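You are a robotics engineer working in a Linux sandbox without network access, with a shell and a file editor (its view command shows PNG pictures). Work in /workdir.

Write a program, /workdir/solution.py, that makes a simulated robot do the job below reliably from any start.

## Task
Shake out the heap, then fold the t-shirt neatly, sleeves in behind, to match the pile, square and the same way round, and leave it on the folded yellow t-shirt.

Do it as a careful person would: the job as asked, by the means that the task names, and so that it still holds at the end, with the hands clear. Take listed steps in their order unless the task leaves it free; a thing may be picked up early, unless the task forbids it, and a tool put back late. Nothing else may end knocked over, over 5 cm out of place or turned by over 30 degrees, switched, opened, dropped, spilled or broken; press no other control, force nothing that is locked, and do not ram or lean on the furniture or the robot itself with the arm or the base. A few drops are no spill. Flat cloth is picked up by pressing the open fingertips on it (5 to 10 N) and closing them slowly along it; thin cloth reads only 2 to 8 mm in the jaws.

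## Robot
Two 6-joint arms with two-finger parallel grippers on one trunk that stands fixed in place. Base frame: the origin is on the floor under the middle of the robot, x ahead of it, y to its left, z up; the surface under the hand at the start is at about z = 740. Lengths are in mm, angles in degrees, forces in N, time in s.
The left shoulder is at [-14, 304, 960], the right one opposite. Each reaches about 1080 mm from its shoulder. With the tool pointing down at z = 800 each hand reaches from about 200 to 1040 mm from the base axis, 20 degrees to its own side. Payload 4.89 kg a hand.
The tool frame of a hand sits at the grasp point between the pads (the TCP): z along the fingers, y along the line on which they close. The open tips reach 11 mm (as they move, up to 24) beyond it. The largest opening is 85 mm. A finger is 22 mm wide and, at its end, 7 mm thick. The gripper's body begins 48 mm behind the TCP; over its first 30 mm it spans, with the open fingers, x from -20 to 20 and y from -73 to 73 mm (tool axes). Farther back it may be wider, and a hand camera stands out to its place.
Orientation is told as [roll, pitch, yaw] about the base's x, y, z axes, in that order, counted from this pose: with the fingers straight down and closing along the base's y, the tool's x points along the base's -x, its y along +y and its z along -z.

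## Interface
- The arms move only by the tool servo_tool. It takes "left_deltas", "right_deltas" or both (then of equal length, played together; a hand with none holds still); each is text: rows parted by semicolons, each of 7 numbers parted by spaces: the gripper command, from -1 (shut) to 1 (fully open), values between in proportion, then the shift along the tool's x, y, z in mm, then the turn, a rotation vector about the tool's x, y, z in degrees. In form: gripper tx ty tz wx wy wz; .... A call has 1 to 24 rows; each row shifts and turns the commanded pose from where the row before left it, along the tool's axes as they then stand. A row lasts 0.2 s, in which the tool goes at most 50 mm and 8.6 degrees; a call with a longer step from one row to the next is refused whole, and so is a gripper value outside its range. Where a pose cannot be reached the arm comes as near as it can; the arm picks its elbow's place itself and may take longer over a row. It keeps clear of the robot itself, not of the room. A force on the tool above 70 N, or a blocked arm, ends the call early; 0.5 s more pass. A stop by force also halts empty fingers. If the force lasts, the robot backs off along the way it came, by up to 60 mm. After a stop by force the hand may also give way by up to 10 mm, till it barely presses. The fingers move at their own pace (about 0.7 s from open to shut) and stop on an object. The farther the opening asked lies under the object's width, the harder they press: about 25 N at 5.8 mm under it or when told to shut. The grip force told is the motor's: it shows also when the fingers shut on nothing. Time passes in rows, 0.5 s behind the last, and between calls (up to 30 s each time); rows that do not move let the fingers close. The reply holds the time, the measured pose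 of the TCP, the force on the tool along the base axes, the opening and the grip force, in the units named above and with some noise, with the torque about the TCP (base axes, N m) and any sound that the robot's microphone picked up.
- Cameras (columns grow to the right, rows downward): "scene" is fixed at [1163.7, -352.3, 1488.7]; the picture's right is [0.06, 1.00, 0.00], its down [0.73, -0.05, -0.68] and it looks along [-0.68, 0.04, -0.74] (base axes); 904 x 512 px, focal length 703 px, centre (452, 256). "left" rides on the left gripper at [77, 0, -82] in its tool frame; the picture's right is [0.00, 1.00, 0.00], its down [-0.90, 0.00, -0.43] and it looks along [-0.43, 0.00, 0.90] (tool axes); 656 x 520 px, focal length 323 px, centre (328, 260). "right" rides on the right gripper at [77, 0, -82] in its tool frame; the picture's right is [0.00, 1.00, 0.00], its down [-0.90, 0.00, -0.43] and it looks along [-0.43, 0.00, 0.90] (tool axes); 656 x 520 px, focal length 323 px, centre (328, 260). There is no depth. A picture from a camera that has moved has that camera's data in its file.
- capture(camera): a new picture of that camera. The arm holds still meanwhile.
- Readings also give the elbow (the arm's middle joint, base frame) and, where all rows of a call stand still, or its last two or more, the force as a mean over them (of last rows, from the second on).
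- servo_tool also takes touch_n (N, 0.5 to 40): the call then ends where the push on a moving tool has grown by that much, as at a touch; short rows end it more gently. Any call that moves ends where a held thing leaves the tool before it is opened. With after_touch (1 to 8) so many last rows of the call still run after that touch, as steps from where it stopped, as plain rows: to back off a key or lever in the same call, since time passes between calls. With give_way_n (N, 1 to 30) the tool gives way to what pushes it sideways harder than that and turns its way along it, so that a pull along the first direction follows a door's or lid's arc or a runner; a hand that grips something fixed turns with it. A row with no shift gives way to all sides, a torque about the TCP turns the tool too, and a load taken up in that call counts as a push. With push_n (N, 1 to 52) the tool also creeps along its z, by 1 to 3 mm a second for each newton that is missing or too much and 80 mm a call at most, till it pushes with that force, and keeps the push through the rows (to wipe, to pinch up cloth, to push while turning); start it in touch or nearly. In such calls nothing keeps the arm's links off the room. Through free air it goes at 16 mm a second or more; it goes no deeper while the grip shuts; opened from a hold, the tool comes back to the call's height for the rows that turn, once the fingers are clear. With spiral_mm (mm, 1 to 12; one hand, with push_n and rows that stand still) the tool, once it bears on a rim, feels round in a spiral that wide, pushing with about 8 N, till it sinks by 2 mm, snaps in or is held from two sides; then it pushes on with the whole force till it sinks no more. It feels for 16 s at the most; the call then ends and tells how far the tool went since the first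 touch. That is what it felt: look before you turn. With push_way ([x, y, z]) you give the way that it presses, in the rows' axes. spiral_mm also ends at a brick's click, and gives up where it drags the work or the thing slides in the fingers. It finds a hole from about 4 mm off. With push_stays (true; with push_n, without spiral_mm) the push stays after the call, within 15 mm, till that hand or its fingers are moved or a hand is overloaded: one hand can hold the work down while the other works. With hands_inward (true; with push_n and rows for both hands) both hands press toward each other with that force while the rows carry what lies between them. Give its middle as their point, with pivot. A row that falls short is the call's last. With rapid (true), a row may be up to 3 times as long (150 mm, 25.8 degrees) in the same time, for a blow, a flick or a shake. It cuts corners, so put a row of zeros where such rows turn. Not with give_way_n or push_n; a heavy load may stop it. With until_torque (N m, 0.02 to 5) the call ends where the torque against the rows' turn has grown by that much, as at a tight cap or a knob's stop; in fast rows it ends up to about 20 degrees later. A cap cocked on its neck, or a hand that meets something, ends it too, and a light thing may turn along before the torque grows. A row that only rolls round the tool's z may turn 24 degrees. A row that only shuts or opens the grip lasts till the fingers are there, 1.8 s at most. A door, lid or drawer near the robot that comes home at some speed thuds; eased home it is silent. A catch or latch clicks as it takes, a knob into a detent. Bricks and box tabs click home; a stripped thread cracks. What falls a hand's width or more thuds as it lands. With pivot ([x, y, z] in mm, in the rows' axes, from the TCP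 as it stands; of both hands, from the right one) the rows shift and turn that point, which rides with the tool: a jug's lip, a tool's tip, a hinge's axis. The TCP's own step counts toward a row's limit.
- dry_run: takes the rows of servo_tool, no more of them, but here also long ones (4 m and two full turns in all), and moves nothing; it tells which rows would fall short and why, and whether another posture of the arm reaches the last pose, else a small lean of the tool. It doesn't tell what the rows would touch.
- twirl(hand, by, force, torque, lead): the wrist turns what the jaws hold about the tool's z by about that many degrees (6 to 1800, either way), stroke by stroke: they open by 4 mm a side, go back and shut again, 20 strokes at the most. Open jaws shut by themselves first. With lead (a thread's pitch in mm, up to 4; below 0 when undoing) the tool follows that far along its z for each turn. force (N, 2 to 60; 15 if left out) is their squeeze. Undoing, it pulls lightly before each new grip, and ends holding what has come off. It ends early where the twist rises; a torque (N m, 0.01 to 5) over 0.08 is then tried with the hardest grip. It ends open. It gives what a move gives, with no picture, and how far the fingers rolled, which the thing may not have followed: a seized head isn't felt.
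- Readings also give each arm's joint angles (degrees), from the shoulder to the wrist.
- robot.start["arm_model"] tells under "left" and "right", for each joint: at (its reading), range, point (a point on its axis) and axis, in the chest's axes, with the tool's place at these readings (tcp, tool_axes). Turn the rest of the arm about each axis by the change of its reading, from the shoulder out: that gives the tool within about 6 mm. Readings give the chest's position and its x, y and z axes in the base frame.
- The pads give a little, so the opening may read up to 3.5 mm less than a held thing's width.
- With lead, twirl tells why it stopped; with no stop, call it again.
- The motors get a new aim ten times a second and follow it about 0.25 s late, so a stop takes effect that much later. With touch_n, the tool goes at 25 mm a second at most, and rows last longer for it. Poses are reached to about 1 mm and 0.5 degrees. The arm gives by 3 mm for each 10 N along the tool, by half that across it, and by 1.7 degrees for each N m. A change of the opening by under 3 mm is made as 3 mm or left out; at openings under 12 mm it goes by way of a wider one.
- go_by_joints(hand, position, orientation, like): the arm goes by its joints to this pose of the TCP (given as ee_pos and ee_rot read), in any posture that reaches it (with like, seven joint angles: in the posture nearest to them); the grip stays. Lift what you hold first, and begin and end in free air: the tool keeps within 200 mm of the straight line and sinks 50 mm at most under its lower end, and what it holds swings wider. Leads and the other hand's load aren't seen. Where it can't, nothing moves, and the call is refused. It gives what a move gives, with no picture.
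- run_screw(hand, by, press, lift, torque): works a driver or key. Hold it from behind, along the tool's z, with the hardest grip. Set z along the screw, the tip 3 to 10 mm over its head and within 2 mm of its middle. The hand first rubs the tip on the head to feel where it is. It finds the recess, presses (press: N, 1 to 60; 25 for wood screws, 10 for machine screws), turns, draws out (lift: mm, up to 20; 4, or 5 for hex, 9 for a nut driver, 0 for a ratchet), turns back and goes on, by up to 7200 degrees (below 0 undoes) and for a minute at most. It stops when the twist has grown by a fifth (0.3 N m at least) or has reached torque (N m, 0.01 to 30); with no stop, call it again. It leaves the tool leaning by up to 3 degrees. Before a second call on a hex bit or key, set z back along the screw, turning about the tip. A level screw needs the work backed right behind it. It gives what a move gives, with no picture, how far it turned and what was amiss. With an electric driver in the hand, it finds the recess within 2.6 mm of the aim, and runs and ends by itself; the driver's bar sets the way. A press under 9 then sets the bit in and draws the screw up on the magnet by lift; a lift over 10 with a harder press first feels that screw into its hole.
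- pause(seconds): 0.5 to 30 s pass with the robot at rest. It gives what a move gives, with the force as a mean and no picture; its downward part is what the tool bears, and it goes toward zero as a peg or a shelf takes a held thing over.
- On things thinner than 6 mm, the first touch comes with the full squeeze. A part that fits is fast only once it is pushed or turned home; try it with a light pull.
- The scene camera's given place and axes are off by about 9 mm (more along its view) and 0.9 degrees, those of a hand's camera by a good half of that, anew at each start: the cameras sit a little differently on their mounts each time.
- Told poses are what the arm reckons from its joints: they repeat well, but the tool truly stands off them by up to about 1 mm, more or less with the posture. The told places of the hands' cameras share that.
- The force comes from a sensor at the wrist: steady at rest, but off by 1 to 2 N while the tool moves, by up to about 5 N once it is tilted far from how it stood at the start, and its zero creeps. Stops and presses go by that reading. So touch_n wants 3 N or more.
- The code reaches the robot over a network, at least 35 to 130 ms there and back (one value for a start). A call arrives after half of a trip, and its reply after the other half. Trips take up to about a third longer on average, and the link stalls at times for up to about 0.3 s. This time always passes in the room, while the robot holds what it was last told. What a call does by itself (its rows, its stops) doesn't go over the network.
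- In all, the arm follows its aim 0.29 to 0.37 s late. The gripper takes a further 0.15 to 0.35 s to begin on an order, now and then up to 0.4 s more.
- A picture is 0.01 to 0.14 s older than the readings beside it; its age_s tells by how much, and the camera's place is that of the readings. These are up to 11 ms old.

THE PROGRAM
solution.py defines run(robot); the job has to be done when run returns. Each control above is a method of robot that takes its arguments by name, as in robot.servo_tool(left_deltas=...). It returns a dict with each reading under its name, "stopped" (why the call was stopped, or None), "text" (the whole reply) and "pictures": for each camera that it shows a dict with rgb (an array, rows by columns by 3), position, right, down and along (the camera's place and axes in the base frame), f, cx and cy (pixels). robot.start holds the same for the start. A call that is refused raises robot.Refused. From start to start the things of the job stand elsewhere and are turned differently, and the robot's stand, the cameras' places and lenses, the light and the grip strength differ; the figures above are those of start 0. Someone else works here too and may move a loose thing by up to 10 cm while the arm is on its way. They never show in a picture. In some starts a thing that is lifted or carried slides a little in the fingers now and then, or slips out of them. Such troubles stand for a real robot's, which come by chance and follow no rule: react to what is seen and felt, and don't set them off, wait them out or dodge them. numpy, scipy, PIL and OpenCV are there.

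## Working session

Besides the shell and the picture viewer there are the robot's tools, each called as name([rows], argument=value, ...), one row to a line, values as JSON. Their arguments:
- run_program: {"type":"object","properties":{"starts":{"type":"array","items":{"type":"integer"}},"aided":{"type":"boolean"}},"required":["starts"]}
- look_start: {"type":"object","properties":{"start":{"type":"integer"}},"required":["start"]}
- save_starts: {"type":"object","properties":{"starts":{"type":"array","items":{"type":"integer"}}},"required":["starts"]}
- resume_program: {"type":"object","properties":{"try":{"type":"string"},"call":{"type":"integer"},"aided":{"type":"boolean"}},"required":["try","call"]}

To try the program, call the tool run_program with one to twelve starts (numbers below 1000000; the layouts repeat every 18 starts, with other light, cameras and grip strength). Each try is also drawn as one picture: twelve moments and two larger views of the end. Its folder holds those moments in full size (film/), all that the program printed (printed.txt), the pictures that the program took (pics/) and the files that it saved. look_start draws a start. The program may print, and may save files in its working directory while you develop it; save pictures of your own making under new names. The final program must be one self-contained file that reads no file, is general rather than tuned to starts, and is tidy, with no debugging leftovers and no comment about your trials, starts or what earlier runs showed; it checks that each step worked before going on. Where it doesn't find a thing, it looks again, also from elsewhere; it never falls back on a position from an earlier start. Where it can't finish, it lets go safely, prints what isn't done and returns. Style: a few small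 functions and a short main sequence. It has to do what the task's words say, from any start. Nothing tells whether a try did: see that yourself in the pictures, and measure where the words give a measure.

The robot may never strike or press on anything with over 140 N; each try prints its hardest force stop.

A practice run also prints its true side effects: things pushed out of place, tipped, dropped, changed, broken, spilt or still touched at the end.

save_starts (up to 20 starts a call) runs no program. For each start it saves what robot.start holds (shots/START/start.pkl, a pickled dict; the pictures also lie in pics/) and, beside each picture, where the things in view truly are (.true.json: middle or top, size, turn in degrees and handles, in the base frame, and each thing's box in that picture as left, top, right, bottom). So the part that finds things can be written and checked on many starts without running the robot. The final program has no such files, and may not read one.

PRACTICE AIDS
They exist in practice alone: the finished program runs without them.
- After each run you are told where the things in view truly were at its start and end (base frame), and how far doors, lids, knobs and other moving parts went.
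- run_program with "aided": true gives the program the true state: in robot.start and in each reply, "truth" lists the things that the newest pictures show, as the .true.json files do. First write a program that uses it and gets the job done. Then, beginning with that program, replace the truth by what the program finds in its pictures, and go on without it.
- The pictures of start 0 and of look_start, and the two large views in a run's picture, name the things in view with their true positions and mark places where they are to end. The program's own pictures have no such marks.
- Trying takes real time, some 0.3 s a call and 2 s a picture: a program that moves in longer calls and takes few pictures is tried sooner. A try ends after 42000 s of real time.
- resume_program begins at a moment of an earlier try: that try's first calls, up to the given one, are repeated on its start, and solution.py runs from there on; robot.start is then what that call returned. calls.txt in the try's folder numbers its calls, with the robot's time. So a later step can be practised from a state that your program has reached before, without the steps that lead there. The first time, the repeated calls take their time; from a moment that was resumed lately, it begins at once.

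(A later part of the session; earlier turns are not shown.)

View /workdir/dev/v.png

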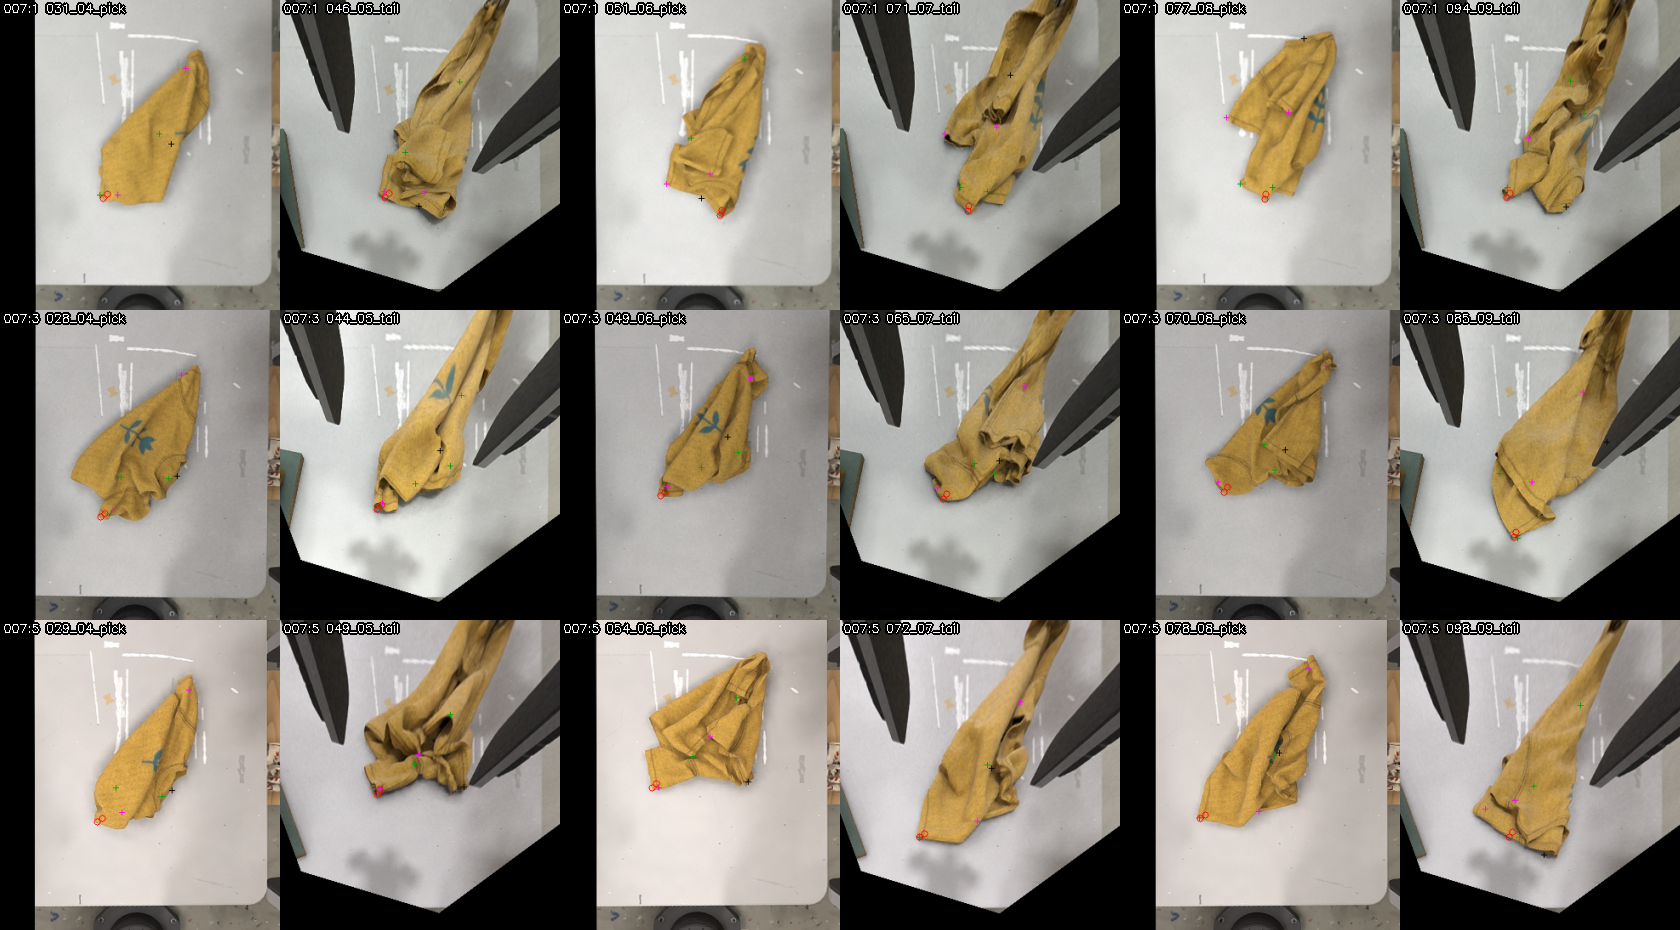

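```bash
cd /workdir; ls; ls dev runs; cat dev/core.py
```

```text
dev
pics
runs
shots
solution.py
start0
dev:
b.sh
core.py
crop.py
dbg.py
e1.py
e2.py
e3.py
fake.py
keys.py
keys_out.py
kin.py
lib0.py
m.py
m0.png
m1.png
m2.png
mk.py
mont.py
p1.py
t1.py
t2.py
t3.py
top.png
top.py
v.png
v2.png
x0.py

runs:
002_start17
003_start17
004_start0
004_start1
004_start2
004_start4
005_start0
006_start4
007_start0
007_start1
007_start11
007_start13
007_start2
007_start3
007_start4
007_start5
import cv2
import numpy as np
from scipy import ndimage
from scipy.optimize import least_squares
from scipy.spatial.transform import Rotation

HANDS = ("left", "right")
DOWN = np.diag([-1.0, 1.0, -1.0])
UP = np.array([0.0, 0.0, 1.0])
OPEN, SHUT = 85.0, 0.0


class Trouble(Exception):
    """A step did not work."""


def unit(v):
    v = np.asarray(v, float)
    return v / max(np.linalg.norm(v), 1e-9)


def heading(v):
    return float(np.degrees(np.arctan2(v[1], v[0])))


def way(angle):
    return np.array([np.cos(np.radians(angle)), np.sin(np.radians(angle))])


def wrap(angle, period=360.0):
    return (angle + period / 2) % period - period / 2


def at(xy, z):
    return np.array([xy[0], xy[1], z], float)


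def turn_z(angle):
    return Rotation.from_euler("z", angle, degrees=True).as_matrix()


def tool(yaw, tilt=0.0, toward=None):
    """Fingers down and turned by yaw, then their tips swung by tilt toward a heading."""
    c, s = way(yaw if toward is None else toward)
    swing = Rotation.from_rotvec(tilt * np.array([s, -c, 0.0]), degrees=True).as_matrix()
    return swing @ turn_z(yaw) @ DOWN


def tip_reach(opening):
    """How far the fingertips stand beyond the TCP at this opening."""
    return 57.15 * np.sqrt(1 - ((opening / 2 - 5.1) / 57.15) ** 2) - 32.6


class View:
    """A picture with its camera's pose."""

    def __init__(self, rgb, origin, axes, f, centre):
        self.rgb, self.origin, self.axes, self.f, self.centre = rgb, origin, axes, f, centre

    def project(self, points):
        local = (np.asarray(points, float) - self.origin) @ self.axes
        return self.centre + self.f * local[..., :2] / np.maximum(local[..., 2:], 1.0)

    def rays(self, pixels):
        flat = (np.asarray(pixels, float) - self.centre) / self.f
        return np.concatenate([flat, np.ones_like(flat[..., :1])], -1) @ self.axes.T

    def on_level(self, pixels, z):
        rays = self.rays(pixels)
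        return (self.origin + rays * (z - self.origin[2]) / np.minimum(rays[..., 2:], -1e-3))[..., :2]


class Arms:
    """The robot, seen in the table's frame: x from its near edge inward, y to the left, z up from its top."""

    def __init__(self, robot):
        self.robot, self.state = robot, dict(robot.start)
        self.origin, self.axes = np.zeros(3), np.eye(3)
        self.opening = {h: (self.width(h) if self.width(h) > 15 else SHUT) for h in HANDS}
        self.mount = {h: np.zeros(6) for h in HANDS}

    def local(self, point):
        return (np.asarray(point, float) - self.origin) @ self.axes

    def pos(self, hand):
        return self.local(self.state[hand + "_ee_pos"])

    def rot(self, hand):
        return self.axes.T @ Rotation.from_euler("xyz", self.state[hand + "_ee_rot"], degrees=True).as_matrix() @ DOWN

    def force(self, hand):
        return np.asarray(self.state[hand + "_contact_force"], float) @ self.axes

    def width(self, hand):
        return float(self.state[hand + "_grip_width"])

    def base(self, hand):
        return self.local(np.add(self.robot.start["chest position"], ARM_BASE[hand]))

    def look(self, camera):
        reply = self.robot.capture(camera=camera)
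        self.state.update(reply)
        return self.view(reply["pictures"][camera], camera)

    def view(self, picture, camera):
        axes = self.axes.T @ np.array([picture["right"], picture["down"], picture["along"]], float).T
        error = self.mount.get(camera, np.zeros(6))
        return View(picture["rgb"], self.local(picture["position"]) + axes @ error[:3],
                    axes @ Rotation.from_rotvec(error[3:], degrees=True).as_matrix(),
                    picture["f"], np.array([picture["cx"], picture["cy"]]) - 0.5)

    def go(self, *stops, step=45.0, **options):
        """Play straight legs. A stop maps a hand to (position, rotation, opening); None keeps what was."""
        hands = [h for h in HANDS if any(h in stop for stop in stops)]
        now = {h: (self.pos(h), self.rot(h), self.opening[h]) for h in hands}
        rows = {h: [] for h in hands}
        rapid = max(stop.get("step", step) for stop in stops) > 49
        for stop in stops:
            goal = {h: [old if new is None else new for new, old in zip((*stop.get(h, ()), None, None, None), now[h])]
                    for h in hands}
            shift = {h: goal[h][0] - now[h][0] for h in hands}
            spin = {h: Rotation.from_matrix(now[h][1].T @ goal[h][1]).as_rotvec(degrees=True) for h in hands}
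            pace = stop.get("step", step)
            need = max(max(np.linalg.norm(shift[h]) / pace, np.linalg.norm(spin[h]) / max(8.0, pace / 6.0)) for h in hands)
            count = max(stop.get("rows", 1), int(np.ceil(need)))
            for h in hands:
                for k in range(count):
                    axes = now[h][1] @ Rotation.from_rotvec(spin[h] * k / count, degrees=True).as_matrix()
                    grip = np.clip(goal[h][2] / 42.5 - 1, -1, 1)
                    rows[h].append(" ".join("%.3f" % x for x in (grip, *(shift[h] @ axes / count), *(spin[h] / count))))
                self.opening[h] = goal[h][2]
            now = goal
        if rapid:
            options["rapid"] = True
        for first in range(0, len(rows[hands[0]]), 24):
            reply = self.robot.servo_tool(**{h + "_deltas": "; ".join(rows[h][first:first + 24]) for h in hands}, **options)
            self.state.update(reply)
            if reply["stopped"]:
                return reply["stopped"]
        return None

    def move(self, hand, position=None, rotation=None, opening=None, **options):
        return self.go({hand: (position, rotation, opening)}, **options)

    def lean(self, hand, point, least=0.0):
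        """The least outward tilt of the fingers with which the arm reaches this point."""
        offset = np.asarray(point, float) - self.base(hand)
        out = np.sqrt(max(offset[:2] @ offset[:2] - WRIST_SIDE ** 2, 0.0))
        tilts = np.arange(least, 90.0)
        c, s = np.cos(np.radians(tilts)), np.sin(np.radians(tilts))
        span = np.hypot(out - WRIST_DROP * s - WRIST_OUT * c, offset[2] + WRIST_DROP * c - WRIST_OUT * s)
        fits = np.flatnonzero(span <= ARM_SPAN)
        return float(tilts[fits[0]]) if len(fits) else None

    def outward(self, hand, point):
        return heading(np.asarray(point)[:2] - self.base(hand)[:2])

    def facing(self, hand, point, least=0.0):
        """The tool turned and tilted outward, as the arm reaches this point best."""
        tilt = self.lean(hand, point, least)
        return tool(self.outward(hand, point), 62.0 if tilt is None else tilt)


ARM_BASE = {"left": (60.0, 420.0, 0.0), "right": (60.0, -420.0, 0.0)}
ARM_SPAN, WRIST_SIDE, WRIST_OUT, WRIST_DROP = 798.0, 127.0, 100.0, 242.0


# ---------------------------------------------------------------- seeing
CELL = 2.0
MAP_CORNER = np.array([-80.0, -380.0])
MAP_POINTS = MAP_CORNER + CELL * np.stack(np.meshgrid(np.arange(410), np.arange(540), indexing="ij"), -1)


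def to_cells(points):
    return (np.asarray(points, float) - MAP_CORNER) / CELL


def from_cells(cells):
    return np.asarray(cells, float) * CELL + MAP_CORNER


def colours(view):
    """Per pixel: is it yellow cloth, is it the teal print, is it dark."""
    r, g, b = np.moveaxis(cv2.GaussianBlur(view.rgb.astype(np.float32), (0, 0), 0.7), -1, 0) + 1
    yellow = (b < 0.66 * g) & (g > 0.62 * r) & (g < 0.97 * r) & (r > 30)
    teal = (r < 0.80 * g) & (b > 0.70 * g) & (g > 45)
    dark = (np.maximum(r, g) < 75) & ~yellow & ~teal
    return yellow, teal, dark


def flatten(view, image, z=4.0):
    """An image of this view as it lies on the map, at height z."""
    pixels = view.project(np.dstack([MAP_POINTS, np.full(MAP_POINTS.shape[:2], z)])).astype(np.float32)
    return cv2.remap(image, pixels[..., 0], pixels[..., 1], cv2.INTER_LINEAR)


def fill(polygon):
    mask = np.zeros(MAP_POINTS.shape[:2], np.uint8)
    cv2.fillPoly(mask, [np.round(to_cells(polygon)[:, ::-1]).astype(np.int32)], 1)
    return mask > 0


def blobs(mask, least_area):
    """The connected parts of a map mask, largest first."""
    labels, count = ndimage.label(mask)
    sizes = np.bincount(labels.ravel())[1:] * CELL ** 2
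    return [labels == k + 1 for k in np.argsort(-sizes) if sizes[k] >= least_area]


def cloth_map(view, z=4.0):
    """Map masks of the yellow cloth (with its print) and of the print alone."""
    yellow, teal, _ = (flatten(view, m.astype(np.float32), z) > 0.5 for m in colours(view))
    cloth = ndimage.binary_opening(ndimage.binary_closing(yellow, iterations=2), iterations=2)
    cloth = ndimage.binary_fill_holes(cloth)
    return cloth, cloth & teal


def outline(mask):
    contour = max(cv2.findContours(mask.astype(np.uint8), cv2.RETR_EXTERNAL, cv2.CHAIN_APPROX_NONE)[0], key=len)
    return from_cells(contour[:, 0, ::-1])
```

```bash
cd /workdir; cat dev/p1.py; cat dev/dbg.py; cat dev/b.sh; cat dev/fake.py
```

```text
FAST = 100.0


def park_left(a):
    return (np.array([-130.0, 200.0, 260.0]), tool(-10, 25), OPEN)


def overview(a, centre=(330.0, -60.0), height=500.0):
    yaw = 90.0 if wrap(heading(-a.rot("right")[:, 0])) > 0 else -90.0
    spot = at(np.asarray(centre) + 62 * way(yaw), height)
    here = a.pos("right")
    a.go({"right": (here + UP * max(0, 130 - here[2]),)}, {"right": (spot, tool(yaw, -11), OPEN)}, step=FAST)
    return a.look("right")


def find_shirt(a, view, pile):
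    cloth, _ = cloth_map(view)
    parts = blobs(cloth & ~pile & (MAP_POINTS[..., 0] > -60) & (MAP_POINTS[..., 0] < 700) & (MAP_POINTS[..., 1] > -330), 3000)
    return parts[0] if parts else None


def corner_of(mask, score):
    """The outline's point with the best score, and the way from it into the cloth."""
    edge = outline(mask)
    tip = edge[np.argmax(score(edge))]
    points = MAP_POINTS[mask]
    near = points[np.linalg.norm(points - tip, axis=1) < 35]
    return tip, unit(near.mean(0) - tip)


def grip_yaw(a, along):
    now = wrap(heading(-a.rot("right")[:, 0]))
    options = [y for y in wrap(along, 180) + np.array([-180, 0, 180]) if -125 <= y <= 115]
    return min(options, key=lambda y: abs(y - now))


def pinch(a, hand, xy, rotation, opening=45.0, level=0.0, others={}):
    def pose(w, lift):
        low = 11 * abs(rotation[2, 0])
        return at(xy, level + low + lift) - rotation[:, 2] * tip_reach(w)
    a.go({hand: (pose(opening, 70), rotation, opening), "step": FAST, **others}, {hand: (pose(opening, 14),), "step": 30})
    a.move(hand, pose(opening, -8), step=5, touch_n=5)
    say(a, 'touch')
    here = a.pos(hand)
    a.go(*[{hand: (here - UP * dz, None, w)} for w, dz in ((opening * 0.66, 0.3), (opening * 0.33, 0.0), (SHUT, 0.3), (SHUT, 0.0))])
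    say(a, 'pinched')
    return a.width(hand)


def hang_and_trail(a, foot, toward, length=540.0):
    here = a.pos("right")
    top = at(foot, length + 30)
    a.go({"right": (here + UP * 40,), "step": 25}, {"right": (at(here[:2] * 0.7 + top[:2] * 0.3, 380), tool((toward + heading(-a.rot("right")[:, 0])) / 2)), "step": 70}, {"right": (top + UP * 40, tool(toward)), "step": 70},
         {"right": (top - UP * 20,), "step": 140}, {"right": (top + UP * 100,), "step": 140}, {"right": (top - UP * 20,), "step": 140}, {"right": (top + UP * 100,), "step": 140}, {"right": (top,), "step": 50})
    a.look("left"); say(a, 'hung', True)
    spot = at(foot + way(toward) * 10, 170)
    a.go({"right": (at(foot + way(toward) * 200, length - 230),)},
         {"right": (at(foot + way(toward) * 440, 90),), "left": (spot, a.facing("left", spot, 20))})


def run(robot):
    a = Arms(robot); fixed_frame(a); L = lane(robot); print('lane', L)
    a.go({"left": park_left(a)}, step=FAST)
    view = overview(a, (270, 120), 520); keep(a, view, 'survey')
    parts = blobs(cloth_map(view)[0], 8000)
    pile = max(parts[:2], key=lambda m: MAP_POINTS[m][:, 1].mean())
    pile = ndimage.binary_dilation(pile, iterations=15) | (MAP_POINTS[..., 1] > 300)
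    view = overview(a, (200, 0), 330)
    shirt = find_shirt(a, view, pile)
    anchor = MAP_POINTS[shirt].mean(0)
    foot, toward = np.array([85.0, 60.0]), -27.0
    for attempt in range(4):
        tip, inward = corner_of(shirt, lambda e: np.linalg.norm(e - anchor, axis=1))
        spot = tip + 14 * inward
        keep(a, view, 'pick', [tip, spot]); say(a, 'pick', True)
        pinch(a, "right", spot, tool(grip_yaw(a, heading(inward))), others={"left": park_left(a)})
        hang_and_trail(a, foot, toward)
        view = a.look("left"); say(a, 'trailed', True)
        tail = find_shirt(a, view, pile)
        if tail is not None:
            tip, inward = corner_of(tail, lambda e: -(e - foot) @ way(toward))
            spot = tip + 14 * inward
            keep(a, view, 'tail', [tip, spot])
            short = (tip - foot) @ way(toward); tilt = a.lean("left", at(spot, 20))
            print('tail', tip, 'short by', short, 'tilt', tilt, 'inward', heading(inward))
            if short < 115 and tilt is not None and tilt < 42:
                out = a.outward("left", spot)
                yaw = out + np.clip(wrap(heading(inward) - out), -20, 20)
                pinch(a, "left", spot, tool(yaw, tilt + 3))
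                break
        anchor = a.pos("right")[:2]
        a.go({"right": (at(anchor + way(toward) * 50, 40),), "left": park_left(a), "step": 70}, {"right": (None, None, 70), "rows": 1})
        view = overview(a)
        shirt = find_shirt(a, view, pile)
    else:
        return
    # diagonal
    l0, l1, d = np.array([30.0, -150.0]), np.array([55.0, 140.0]), way(-12)
    if L % 2 == 0:
        l0, l1 = l1, l0
    yaw = heading(-a.rot("right")[:, 0])
    def far(xy, z):
        return (at(xy, z), tool(yaw, a.lean("right", at(xy, z)), a.outward("right", xy)))
    a.go({"left": (a.pos("left") + UP * 40,), "step": 25},
         {"left": (at(l0, 350), tool(-20, 62)), "right": (at(l0 + d * 400, 350), far(l0 + d * 530, 400)[1]), "step": 60})
    say(a, 'lifted', True)
    a.move("right", at(l0 + d * 540, 350), step=8, touch_n=3)
    span = np.linalg.norm(a.pos("right") - a.pos("left")) - 6
    a.look("scene"); say(a, 'taut %.0f' % span, True)
    a.go({"left": (at(l0, 400),), "right": (at(l0 + d * span, 400),), "step": 100}, {"left": (at(l0, 320),), "right": (at(l0 + d * span, 320),), "step": 100},
         {"left": (at(l1, 45), tool(-20, 45)), "right": far(l1 + d * span, 35)})
    say(a, 'laid')
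    a.go({"left": (None, None, 70), "right": (None, None, 70)})
    a.go({"left": (a.pos("left") + [-40, 0, 70],), "right": (a.pos("right") + [10, 0, 90],), "step": 45}, {"left": park_left(a), "right": (a.pos("right") + [-80, 0, 250],), "step": FAST})
    view = overview(a); keep(a, view, 'diag'); say(a, 'diag', True)
    view = overview(a, (330, -60), 400); keep(a, view, 'diag2'); say(a, 'diag2')


# ---- development only
import pickle, time
np.set_printoptions(precision=1, suppress=True)
T0 = time.time()
COUNT = [0]
def true_state(a):
    for t in a.state.get('truth', []):
        if 'printed' in t['name']:
            return t
def say(a, tag, truth=False):
    print('%-14s t=%.1f wall=%.0f' % (tag, a.state['clock'], time.time() - T0), *['| %s %s F%s w%.1f' % (h[0], np.round(a.pos(h)), a.force(h), a.width(h)) for h in HANDS])
    t = true_state(a)
    if truth and t:
        print('      TRUE hem', np.round(a.local(t['own_corners'][:2])).tolist(), 'slv', np.round(a.local(t['own_corners'][2:])).tolist(), 'neck', np.round(a.local(t['neck'])).tolist(), 'open', t['lies_open'], 'top', round(t['top_z'] - a.origin[2]), {k: v for k, v in t.items() if k not in ('name','box','centre','corners','own_corners','neck','lies_open','top_z')} or '')
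def keep(a, view, name, marks=(), z=4.0, lines=()):
    COUNT[0] += 1; name = 'k%03d_%02d_%s' % (a.state['clock'], COUNT[0], name); t = true_state(a)
    pickle.dump({'view': (view.rgb, view.origin, view.axes, view.f, view.centre), 'frame': (a.origin, a.axes), 'truth': a.state.get('truth'), 'pos': {h: a.pos(h) for h in HANDS}, 'rot': {h: a.rot(h) for h in HANDS}, 'clock': a.state['clock']}, open(name + '.pkl', 'wb'))
    im = flatten(view, view.rgb, z).copy()
    for l in lines: cv2.polylines(im, [np.round(to_cells(l)[:, ::-1]).astype(np.int32)], False, (0, 0, 255), 1)
    for m in marks: cv2.circle(im, tuple(int(x) for x in to_cells(m[:2])[::-1]), 4, (255, 0, 0), 1)
    if t:
        for p, c in zip([*t['own_corners'], t['neck']], [(0, 160, 0)] * 2 + [(255, 0, 255)] * 2 + [(0, 0, 0)]):
            cv2.drawMarker(im, tuple(int(x) for x in to_cells(a.local(p)[:2])[::-1]), c, cv2.MARKER_CROSS, 7)
    cv2.imwrite(name + '.png', im[::-1, ::-1, ::-1])
def fixed_frame(a):
    a.axes = turn_z(-45.0); a.origin = a.axes @ np.array([587.0, 0, 741.0])
def lane(robot):
    p = robot.start['pictures']['scene']['position']
    return min(KEYS.items(), key=lambda k: abs(k[0][0] - p[0]) + abs(k[0][1] - p[1]))[1]
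#!/bin/bash
cd /workdir; cat "${@}" > solution.py; python3 -c "import ast;ast.parse(open('solution.py').read())"; date
"""Kinematic stand-in for the robot: checks rows and reach, replays a fixed picture."""
import sys; exec(open('/workdir/dev/kin.py').read())
class Fake:
    class Refused(Exception): pass
    def __init__(s, start=0):
        s.start=pickle.load(open(f'/workdir/shots/{start}/start.pkl','rb')); s.st=dict(s.start)
        s.q={h:np.array(s.start[h+'_joint angles'])[J] for h in K}; s.painter=None
    def pose(s,h): return np.array(s.st[h+'_ee_pos']),rpy(s.st[h+'_ee_rot'])
    def servo_tool(s,**kw):
        n=0; stopped=None
        for h in K:
            if h+'_deltas' not in kw: continue
            rows=[np.array(r.split(),float) for r in kw[h+'_deltas'].split(';')]; n=len(rows); assert n<=24
            p,R=s.pose(h); m=3 if kw.get('rapid') else 1; worst=0
            for r in rows:
                assert np.linalg.norm(r[1:4])<=50*m and np.linalg.norm(r[4:])<=8.6*m and abs(r[0])<=1,r
                p=p+R@r[1:4]; R=R@Rot.from_rotvec(r[4:],degrees=True).as_matrix(); s.q[h],e=K[h].ik(p,R,s.q[h]); 
                if e>3 or s.q[h][2]<8 or s.q[h][2]>152: print('  !! REACH',h,to_uv(p)[[1,0,2]]-[587,0,741],s.q[h],'err %.0f'%e)
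            s.st[h+'_ee_pos']=list(p); s.st[h+'_ee_rot']=list(to_rpy(R)); s.st[h+'_grip_width']=max(3,(r[0]+1)*42.5); s.st[h+'_joint angles']=list(np.insert(s.q[h],2,0))
        s.st['clock']+=n*.2+.6
        return dict(s.st,stopped=stopped,pictures={})
    def pause(s,seconds): return dict(s.st,stopped=None,pictures={})
    def capture(s,camera):
        pic=dict(s.start['pictures'][camera])
        if camera!='scene':
            p,R=s.pose(camera); pic.update(position=p+R@[77,0,-82],right=R@[0,1,0],down=R@[-.903,0,-.43],along=R@[-.43,0,.903])
            c,r=np.meshgrid(np.arange(656.),np.arange(520.)); d=pic['along']+(c[...,None]-328)/323*pic['right']+(r[...,None]-260)/323*pic['down']
            P=to_uv(pic['position']+d*((745-pic['position'][2])/np.minimum(d[...,2:],-1e-3))); x,y=P[...,1]-587,P[...,0]
            im=np.full((520,656,3),200,np.uint8); im[(abs(x-220)<115)&(abs(y-390)<95)]=(200,160,70); im[np.hypot((x-200)/1.3,y)<90]=(200,160,70); pic['rgb']=im
        return dict(s.st,stopped=None,pictures={camera:pic})
if __name__=='__main__':
    import os; os.makedirs('/tmp/fk',exist_ok=True); os.chdir('/tmp/fk'); g={}; exec(open('/workdir/solution.py').read(),g)
    for st in sys.argv[1:]: g['run'](Fake(int(st)))
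```

```bash
cd /workdir; ls runs/007_start13 runs/007_start13/pics runs/007_start13/film runs/005_start0; cat runs/007_start13/printed.txt | cut -c1-260; cat dev/m.py dev/mk.py; cat runs/007_start13/calls.txt | cut -c1-150 | tail -25
```

```text
runs/005_start0:
calls.txt
film
film.png
hangA.pkl
hangB.pkl
hangBs.pkl
pics
printed.txt
solution.py
spread.pkl

runs/007_start13:
calls.txt
film
film.png
k003_01_survey.pkl
k003_01_survey.png
k005_02_pick.pkl
k005_02_pick.png
k028_03_tail.pkl
k028_03_tail.png
k034_04_pick.pkl
k034_04_pick.png
k055_05_tail.pkl
k055_05_tail.png
k060_06_pick.pkl
k060_06_pick.png
k077_07_tail.pkl
k077_07_tail.png
k111_08_diag.pkl
k111_08_diag.png
k113_09_diag2.pkl
k113_09_diag2.png
pics
printed.txt
solution.py

runs/007_start13/film:
00_0s.png
01_6s.png
02_28s.png
03_34s.png
04_39s.png
05_56s.png
06_61s.png
07_77s.png
08_97s.png
09_106s.png
10_112s.png
11_114s.png

runs/007_start13/pics:
000_left.json
000_left.png
000_right.json
000_right.png
000_scene.json
000_scene.png
003_right.json
003_right.png
006_right.json
006_right.png
012_left.json
012_left.png
015_left.json
015_left.png
019_right.json
019_right.png
026_left.json
026_left.png
029_left.json
029_left.png
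033_right.json
033_right.png
039_left.json
039_left.png
042_left.json
042_left.png
050_scene.json
050_scene.png
056_right.json
056_right.png
058_right.json
058_right.png
lane 13
pick           t=5.7 wall=8 | l [-130.  199.  260.] F[-0.8 -0.1  0.2] w85.2 | r [200.  62. 331.] F[-0.4  0.4  0.3] w85.2
      TRUE hem [[141.0, 45.0, 1.0], [196.0, 51.0, 0.0]] slv [[248.0, -49.0, 0.0], [152.0, 128.0, 0.0]] neck [298.0, 25.0, 3.0] open 0.2 top 97 
touch          t=10.6 wall=80 | l [-130.  200.  260.] F[-0.7 -0.3  0.5] w85.2 | r [136. 115.  25.] F[-0.7 -0.3  2.9] w45.2
pinched        t=18.4 wall=338 | l [-130.  200.  260.] F[-1.  -0.4  0.5] w85.2 | r [136. 114.  27.] F[0.8 0.1 6.5] w7.6
hung           t=22.9 wall=457 | l [-129.  200.  260.] F[-0.7 -0.3  0.3] w85.2 | r [ 86.  60. 567.] F[ 0.3  0.  -0.2] w7.6
      TRUE hem [[140.0, 96.0, 311.0], [70.0, 12.0, 147.0]] slv [[92.0, 38.0, 159.0], [90.0, 57.0, 533.0]] neck [153.0, 75.0, 351.0] open 0.11 top 565 
trailed        t=28.2 wall=616 | l [ 93.  56. 171.] F[-0.7 -0.   0.2] w85.2 | r [ 479. -138.   92.] F[0.3 0.6 0.4] w7.6
      TRUE hem [[357.0, -2.0, 1.0], [191.0, -58.0, 1.0]] slv [[230.0, -33.0, 0.0], [482.0, -140.0, 56.0]] neck [390.0, -28.0, 1.0] open 0.32 top 90 
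tail [186. -44.] short by 137.20667091593802 tilt None inward -38.08359383556655
pick           t=34.2 wall=766 | l [-129.  200.  260.] F[-1.  -0.6  0.1] w85.2 | r [ 330. -125.  500.] F[ 0.6 -0.1  0. ] w85.2
      TRUE hem [[401.0, 2.0, 3.0], [223.0, -81.0, 1.0]] slv [[256.0, -51.0, 2.0], [520.0, -150.0, 11.0]] neck [423.0, -45.0, 1.0] open 0.36 top 43 
touch          t=39.2 wall=834 | l [-130.  200.  260.] F[-0.8 -0.1  0.2] w85.2 | r [230. -70.  25.] F[-0.4  0.2  1.9] w45.6
pinched        t=46.6 wall=1030 | l [-130.  200.  260.] F[-0.8  0.1  0.1] w85.2 | r [230. -69.  27.] F[-0.7 -0.   7.1] w6.4
hung           t=51.3 wall=1132 | l [-130.  200.  260.] F[-1.  -0.4  0.3] w85.2 | r [ 86.  58. 568.] F[-0.4  0.1  0.4] w6.0
      TRUE hem [[61.0, 37.0, 373.0], [88.0, 57.0, 541.0]] slv [[70.0, 100.0, 222.0], [138.0, 118.0, 125.0]] neck [59.0, 16.0, 157.0] open 0.12 top 562 
trailed        t=55.6 wall=1215 | l [ 94.  56. 170.] F[-0.7 -0.3  0.2] w85.2 | r [ 476. -139.   89.] F[-0.4  0.4  0.4] w6.0
      TRUE hem [[355.0, -76.0, 30.0], [479.0, -141.0, 62.0]] slv [[234.0, -21.0, 44.0], [245.0, 64.0, 0.0]] neck [178.0, -48.0, 16.0] open 0.36 top 84 
tail [234.  68.] short by 129.12804810615043 tilt None inward -44.34505689311683
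pick           t=60.7 wall=1290 | l [-130.  199.  260.] F[-0.7 -0.3  0.5] w85.2 | r [ 328. -122.  499.] F[ 0.6 -0.1 -0.5] w85.2
      TRUE hem [[394.0, -91.0, 19.0], [532.0, -157.0, 20.0]] slv [[268.0, -42.0, 58.0], [246.0, 64.0, 0.0]] neck [188.0, -72.0, 19.0] open 0.42 top 61 
touch          t=64.8 wall=1306 | l [-130.  200.  260.] F[-0.8 -0.3  0.2] w85.2 | r [250.  57.  24.] F[-0.8 -0.5  2.3] w45.2
pinched        t=68.3 wall=1339 | l [-130.  200.  260.] F[-1.1 -0.3  0.5] w85.2 | r [250.  57.  25.] F[1.1 1.  7. ] w3.2
hung           t=72.8 wall=1387 | l [-130.  200.  260.] F[-0.9 -0.1  0.3] w85.2 | r [ 85.  59. 569.] F[-0.4 -0.1  0. ] w3.2
      TRUE hem [[158.0, 9.0, 229.0], [98.0, 86.0, 76.0]] slv [[88.0, 0.0, 97.0], [80.0, 62.0, 558.0]] neck [72.0, 79.0, 331.0] open 0.12 top 563 
trailed        t=77.2 wall=1433 | l [ 94.  55. 170.] F[-0.4 -0.2 -0.1] w85.2 | r [ 478. -139.   90.] F[-0.4 -0.3 -0.3] w3.2
      TRUE hem [[299.0, -43.0, 9.0], [159.0, 71.0, 1.0]] slv [[143.0, -45.0, 0.0], [473.0, -136.0, 79.0]] neck [349.0, -30.0, 27.0] open 0.39 top 85 
tail [136.  60.] short by 45.441332733606764 tilt 38.0 inward -19.946462355439767
touch          t=80.8 wall=1475 | l [136.  60.  22.] F[-0.5  0.2  1.7] w45.2 | r [ 478. -139.   90.] F[-0.8 -0.4  0. ] w3.2
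pinched        t=96.9 wall=1637 | l [135.  60.  24.] F[-0.8 -0.6  5.3] w2.4 | r [ 478. -139.   91.] F[-0.9 -0.4  0.1] w3.2
lifted         t=99.3 wall=1657 | l [ 60. -91. 266.] F[-0.9  0.1  0.6] w2.4 | r [ 429. -220.  312.] F[-0.6 -0.1 -0.9] w3.2
      TRUE hem [[278.0, -130.0, 41.0], [84.0, -104.0, 232.0]] slv [[125.0, -115.0, 71.0], [424.0, -218.0, 301.0]] neck [283.0, -168.0, 190.0] open 0.23 top 307 
taut 515       t=105.5 wall=1710 | l [ 62. -90. 266.] F[ 1.1 -0.4  1. ] w2.0 | r [ 548. -258.  347.] F[-2.9  0.6 -1.1] w3.2
      TRUE hem [[336.0, -154.0, 123.0], [95.0, -100.0, 236.0]] slv [[267.0, -177.0, 0.0], [543.0, -256.0, 335.0]] neck [480.0, -269.0, 122.0] open 0.2 top 342 
laid           t=106.8 wall=1720 | l [  55. -102.  291.] F[ 0.8 -0.5  0.9] w2.0 | r [ 540. -258.  374.] F[-2.5  1.  -0.8] w3.2
diag           t=111.9 wall=1739 | l [  54. -101.  291.] F[-1.1 -0.1  1.1] w70.4 | r [ 464. -208.  427.] F[ 0.1 -0.5  0.1] w85.2
      TRUE hem [[503.0, -152.0, 3.0], [313.0, -148.0, 1.0]] slv [[423.0, -243.0, 0.0], [501.0, -243.0, 51.0]] neck [604.0, -350.0, 1.0] open 0.3 top 70 
diag2          t=113.3 wall=1740 | l [  54. -101.  291.] F[-0.9  0.2  0.9] w70.4 | r [ 464. -208.  427.] F[-0.1 -0.6  0.2] w85.2
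#!/usr/bin/env python3
# usage: m.py out cols height files...
import sys, cv2, numpy as np, os
out,cols,h=sys.argv[1],int(sys.argv[2]),int(sys.argv[3]); ims=[]
for f in sys.argv[4:]:
    im=cv2.imread(f); im=cv2.resize(im,(int(im.shape[1]*h/im.shape[0]),h),interpolation=cv2.INTER_AREA)
    lab=f.split('/'); lab=(lab[1][:3]+' ' if lab[0]=='runs' else '')+lab[-1][:-4]
    cv2.putText(im,lab,(3,14),0,.5,(0,0,0),3); cv2.putText(im,lab,(3,14),0,.5,(255,255,255),1); ims.append(im)
rows=[np.hstack(ims[i:i+cols]) for i in range(0,len(ims),cols)]; W=max(r.shape[1] for r in rows)
cv2.imwrite(out,np.vstack([np.pad(r,((0,0),(0,W-r.shape[1]),(0,0))) for r in rows]))
#!/usr/bin/env python3
# montage of map pictures: out cols scale files  (crop to work area)
import sys, cv2, numpy as np
out,cols,sc=sys.argv[1],int(sys.argv[2]),float(sys.argv[3]); ims=[]
for f in sys.argv[4:]:
    im=cv2.imread(f)[35:400,205:535]; im=cv2.resize(im,None,fx=sc,fy=sc,interpolation=cv2.INTER_AREA if sc<1 else cv2.INTER_CUBIC)
    lab=f.split('/'); lab=lab[-2].replace('_start',':')+' '+lab[-1][1:-4]
    cv2.putText(im,lab,(3,12),0,.4,(0,0,0),3); cv2.putText(im,lab,(3,12),0,.4,(255,255,255),1); ims.append(im)
rows=[np.hstack(ims[i:i+cols]) for i in range(0,len(ims),cols)]; W=max(r.shape[1] for r in rows)
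cv2.imwrite(out,np.vstack([np.pad(r,((0,0),(0,W-r.shape[1]),(0,0))) for r in rows]))
21 55.6 s servo_tool
22 55.8 s capture
23 58.7 s servo_tool
24 60.7 s servo_tool
25 60.8 s capture
26 63.1 s servo_tool
27 64.8 s servo_tool
28 68.3 s servo_tool
29 72.8 s servo_tool
30 73.0 s capture
31 77.2 s servo_tool
32 77.3 s capture
33 79.0 s servo_tool
34 80.8 s servo_tool
35 96.9 s servo_tool
36 99.3 s servo_tool
37 105.5 s servo_tool
38 105.6 s capture
39 106.8 s servo_tool
40 108.8 s servo_tool
41 109.8 s servo_tool
42 111.9 s servo_tool
43 112.0 s capture
44 113.3 s servo_tool
45 113.4 s capture
```

View /workdir/start0/pics/000_scene.png

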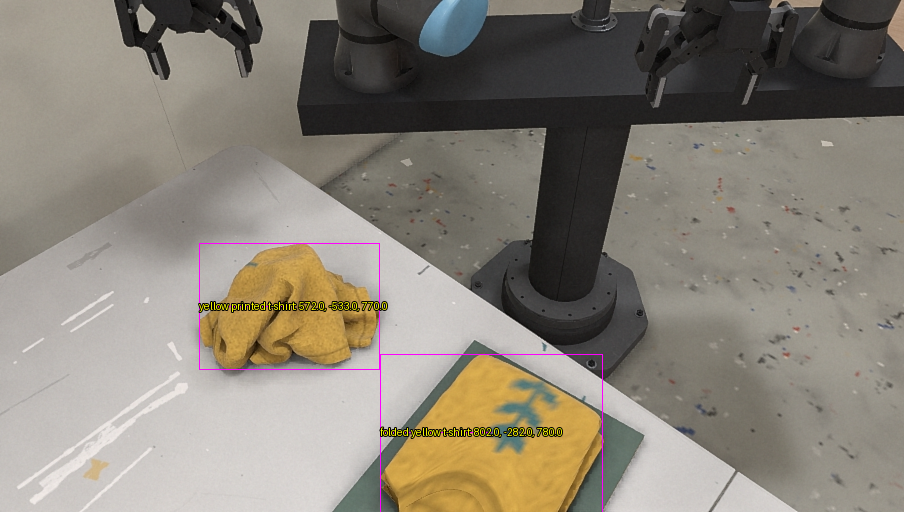

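```bash
cd /workdir; python3 dev/m.py dev/m0.png 3 400 runs/007_start13/pics/050_scene.png runs/007_start13/pics/039_left.png runs/007_start13/pics/003_right.png runs/007_start13/film/09_106s.png runs/007_start13/film/08_97s.png runs/007_start13/pics/033_right.png; ls runs/005_start0/pics runs/005_start0/film; cat runs/005_start0/printed.txt | cut -c1-220 | tail -30
```

```text
runs/005_start0/film:
00_0s.png
01_6s.png
02_12s.png
03_12s.png
04_17s.png
05_25s.png
06_32s.png
07_34s.png
08_44s.png
09_44s.png
10_47s.png
11_47s.png

runs/005_start0/pics:
024_right.json
024_right.png
027_right.json
027_right.png
029_right.json
029_right.png
030_scene.json
030_scene.png
032_right.json
032_right.png
036_scene.json
036_scene.png
037_left.json
037_left.png
038_right.json
038_right.png
lane 0
hang t=32.1 wall=57 | l [ 500.9 -458.9 1400.1] [  1.3 -85.  -61.6] F[ 2.2 -0.4 -1.4] w1.6 | r [ 275.9 -741.9 1099.4] [   0.1   80.4 -134.9] F[-0.9 -0.9  1.5] w84.8
   TRUTH {'centre': [502.0, -499.0, 1166.0], 'corners': [[418.0, -451.0, 1149.0], [460.0, -584.0, 1057.0], [536.0, -568.0, 953.0], [547.0, -426.0, 1032.0]], 'top_z': 1421.0, 'own_corners': [[442.0, -476.0, 1108.0], [528.
shaken t=34.1 wall=78 | l [ 500.9 -458.8 1400.3] [  1.5 -85.  -61.7] F[ 2.  -0.5 -1.6] w1.6 | r [ 276.1 -742.  1099.2] [   0.2   80.2 -134.8] F[-0.2 -1.1  1.4] w84.8
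   TRUTH {'centre': [507.0, -485.0, 1165.0], 'corners': [[424.0, -440.0, 1150.0], [465.0, -561.0, 1058.0], [563.0, -530.0, 942.0], [549.0, -404.0, 1032.0]], 'top_z': 1421.0, 'own_corners': [[445.0, -461.0, 1109.0], [552.
target 2 [ 489. -517.  982.]
closed t=44.1 wall=192 | l [ 501.1 -459.2 1399.7] [  1.4 -85.  -61.6] F[ 2.1 -0.8 -1.5] w1.6 | r [ 491.8 -514.1  979.7] [  -0.5   59.9 -135.4] F[ 0.2 -1.   1. ] w3.8
dist 423.6749933616569
spread t=46.6 wall=232 | l [ 643.6 -317.6 1300.5] [ -0.4 -69.9 -69.6] F[ 1.9 -0.7 -1.5] w1.6 | r [ 350.3 -609.8 1298.9] [   0.5   30.1 -135. ] F[ 0.4 -0.6 -0.4] w3.8
   TRUTH {'centre': [510.0, -465.0, 1179.0], 'corners': [[339.0, -621.0, 1295.0], [344.0, -621.0, 1285.0], [679.0, -343.0, 1309.0], [576.0, -325.0, 996.0]], 'top_z': 1317.0, 'own_corners': [[587.0, -326.0, 993.0], [393.0
```

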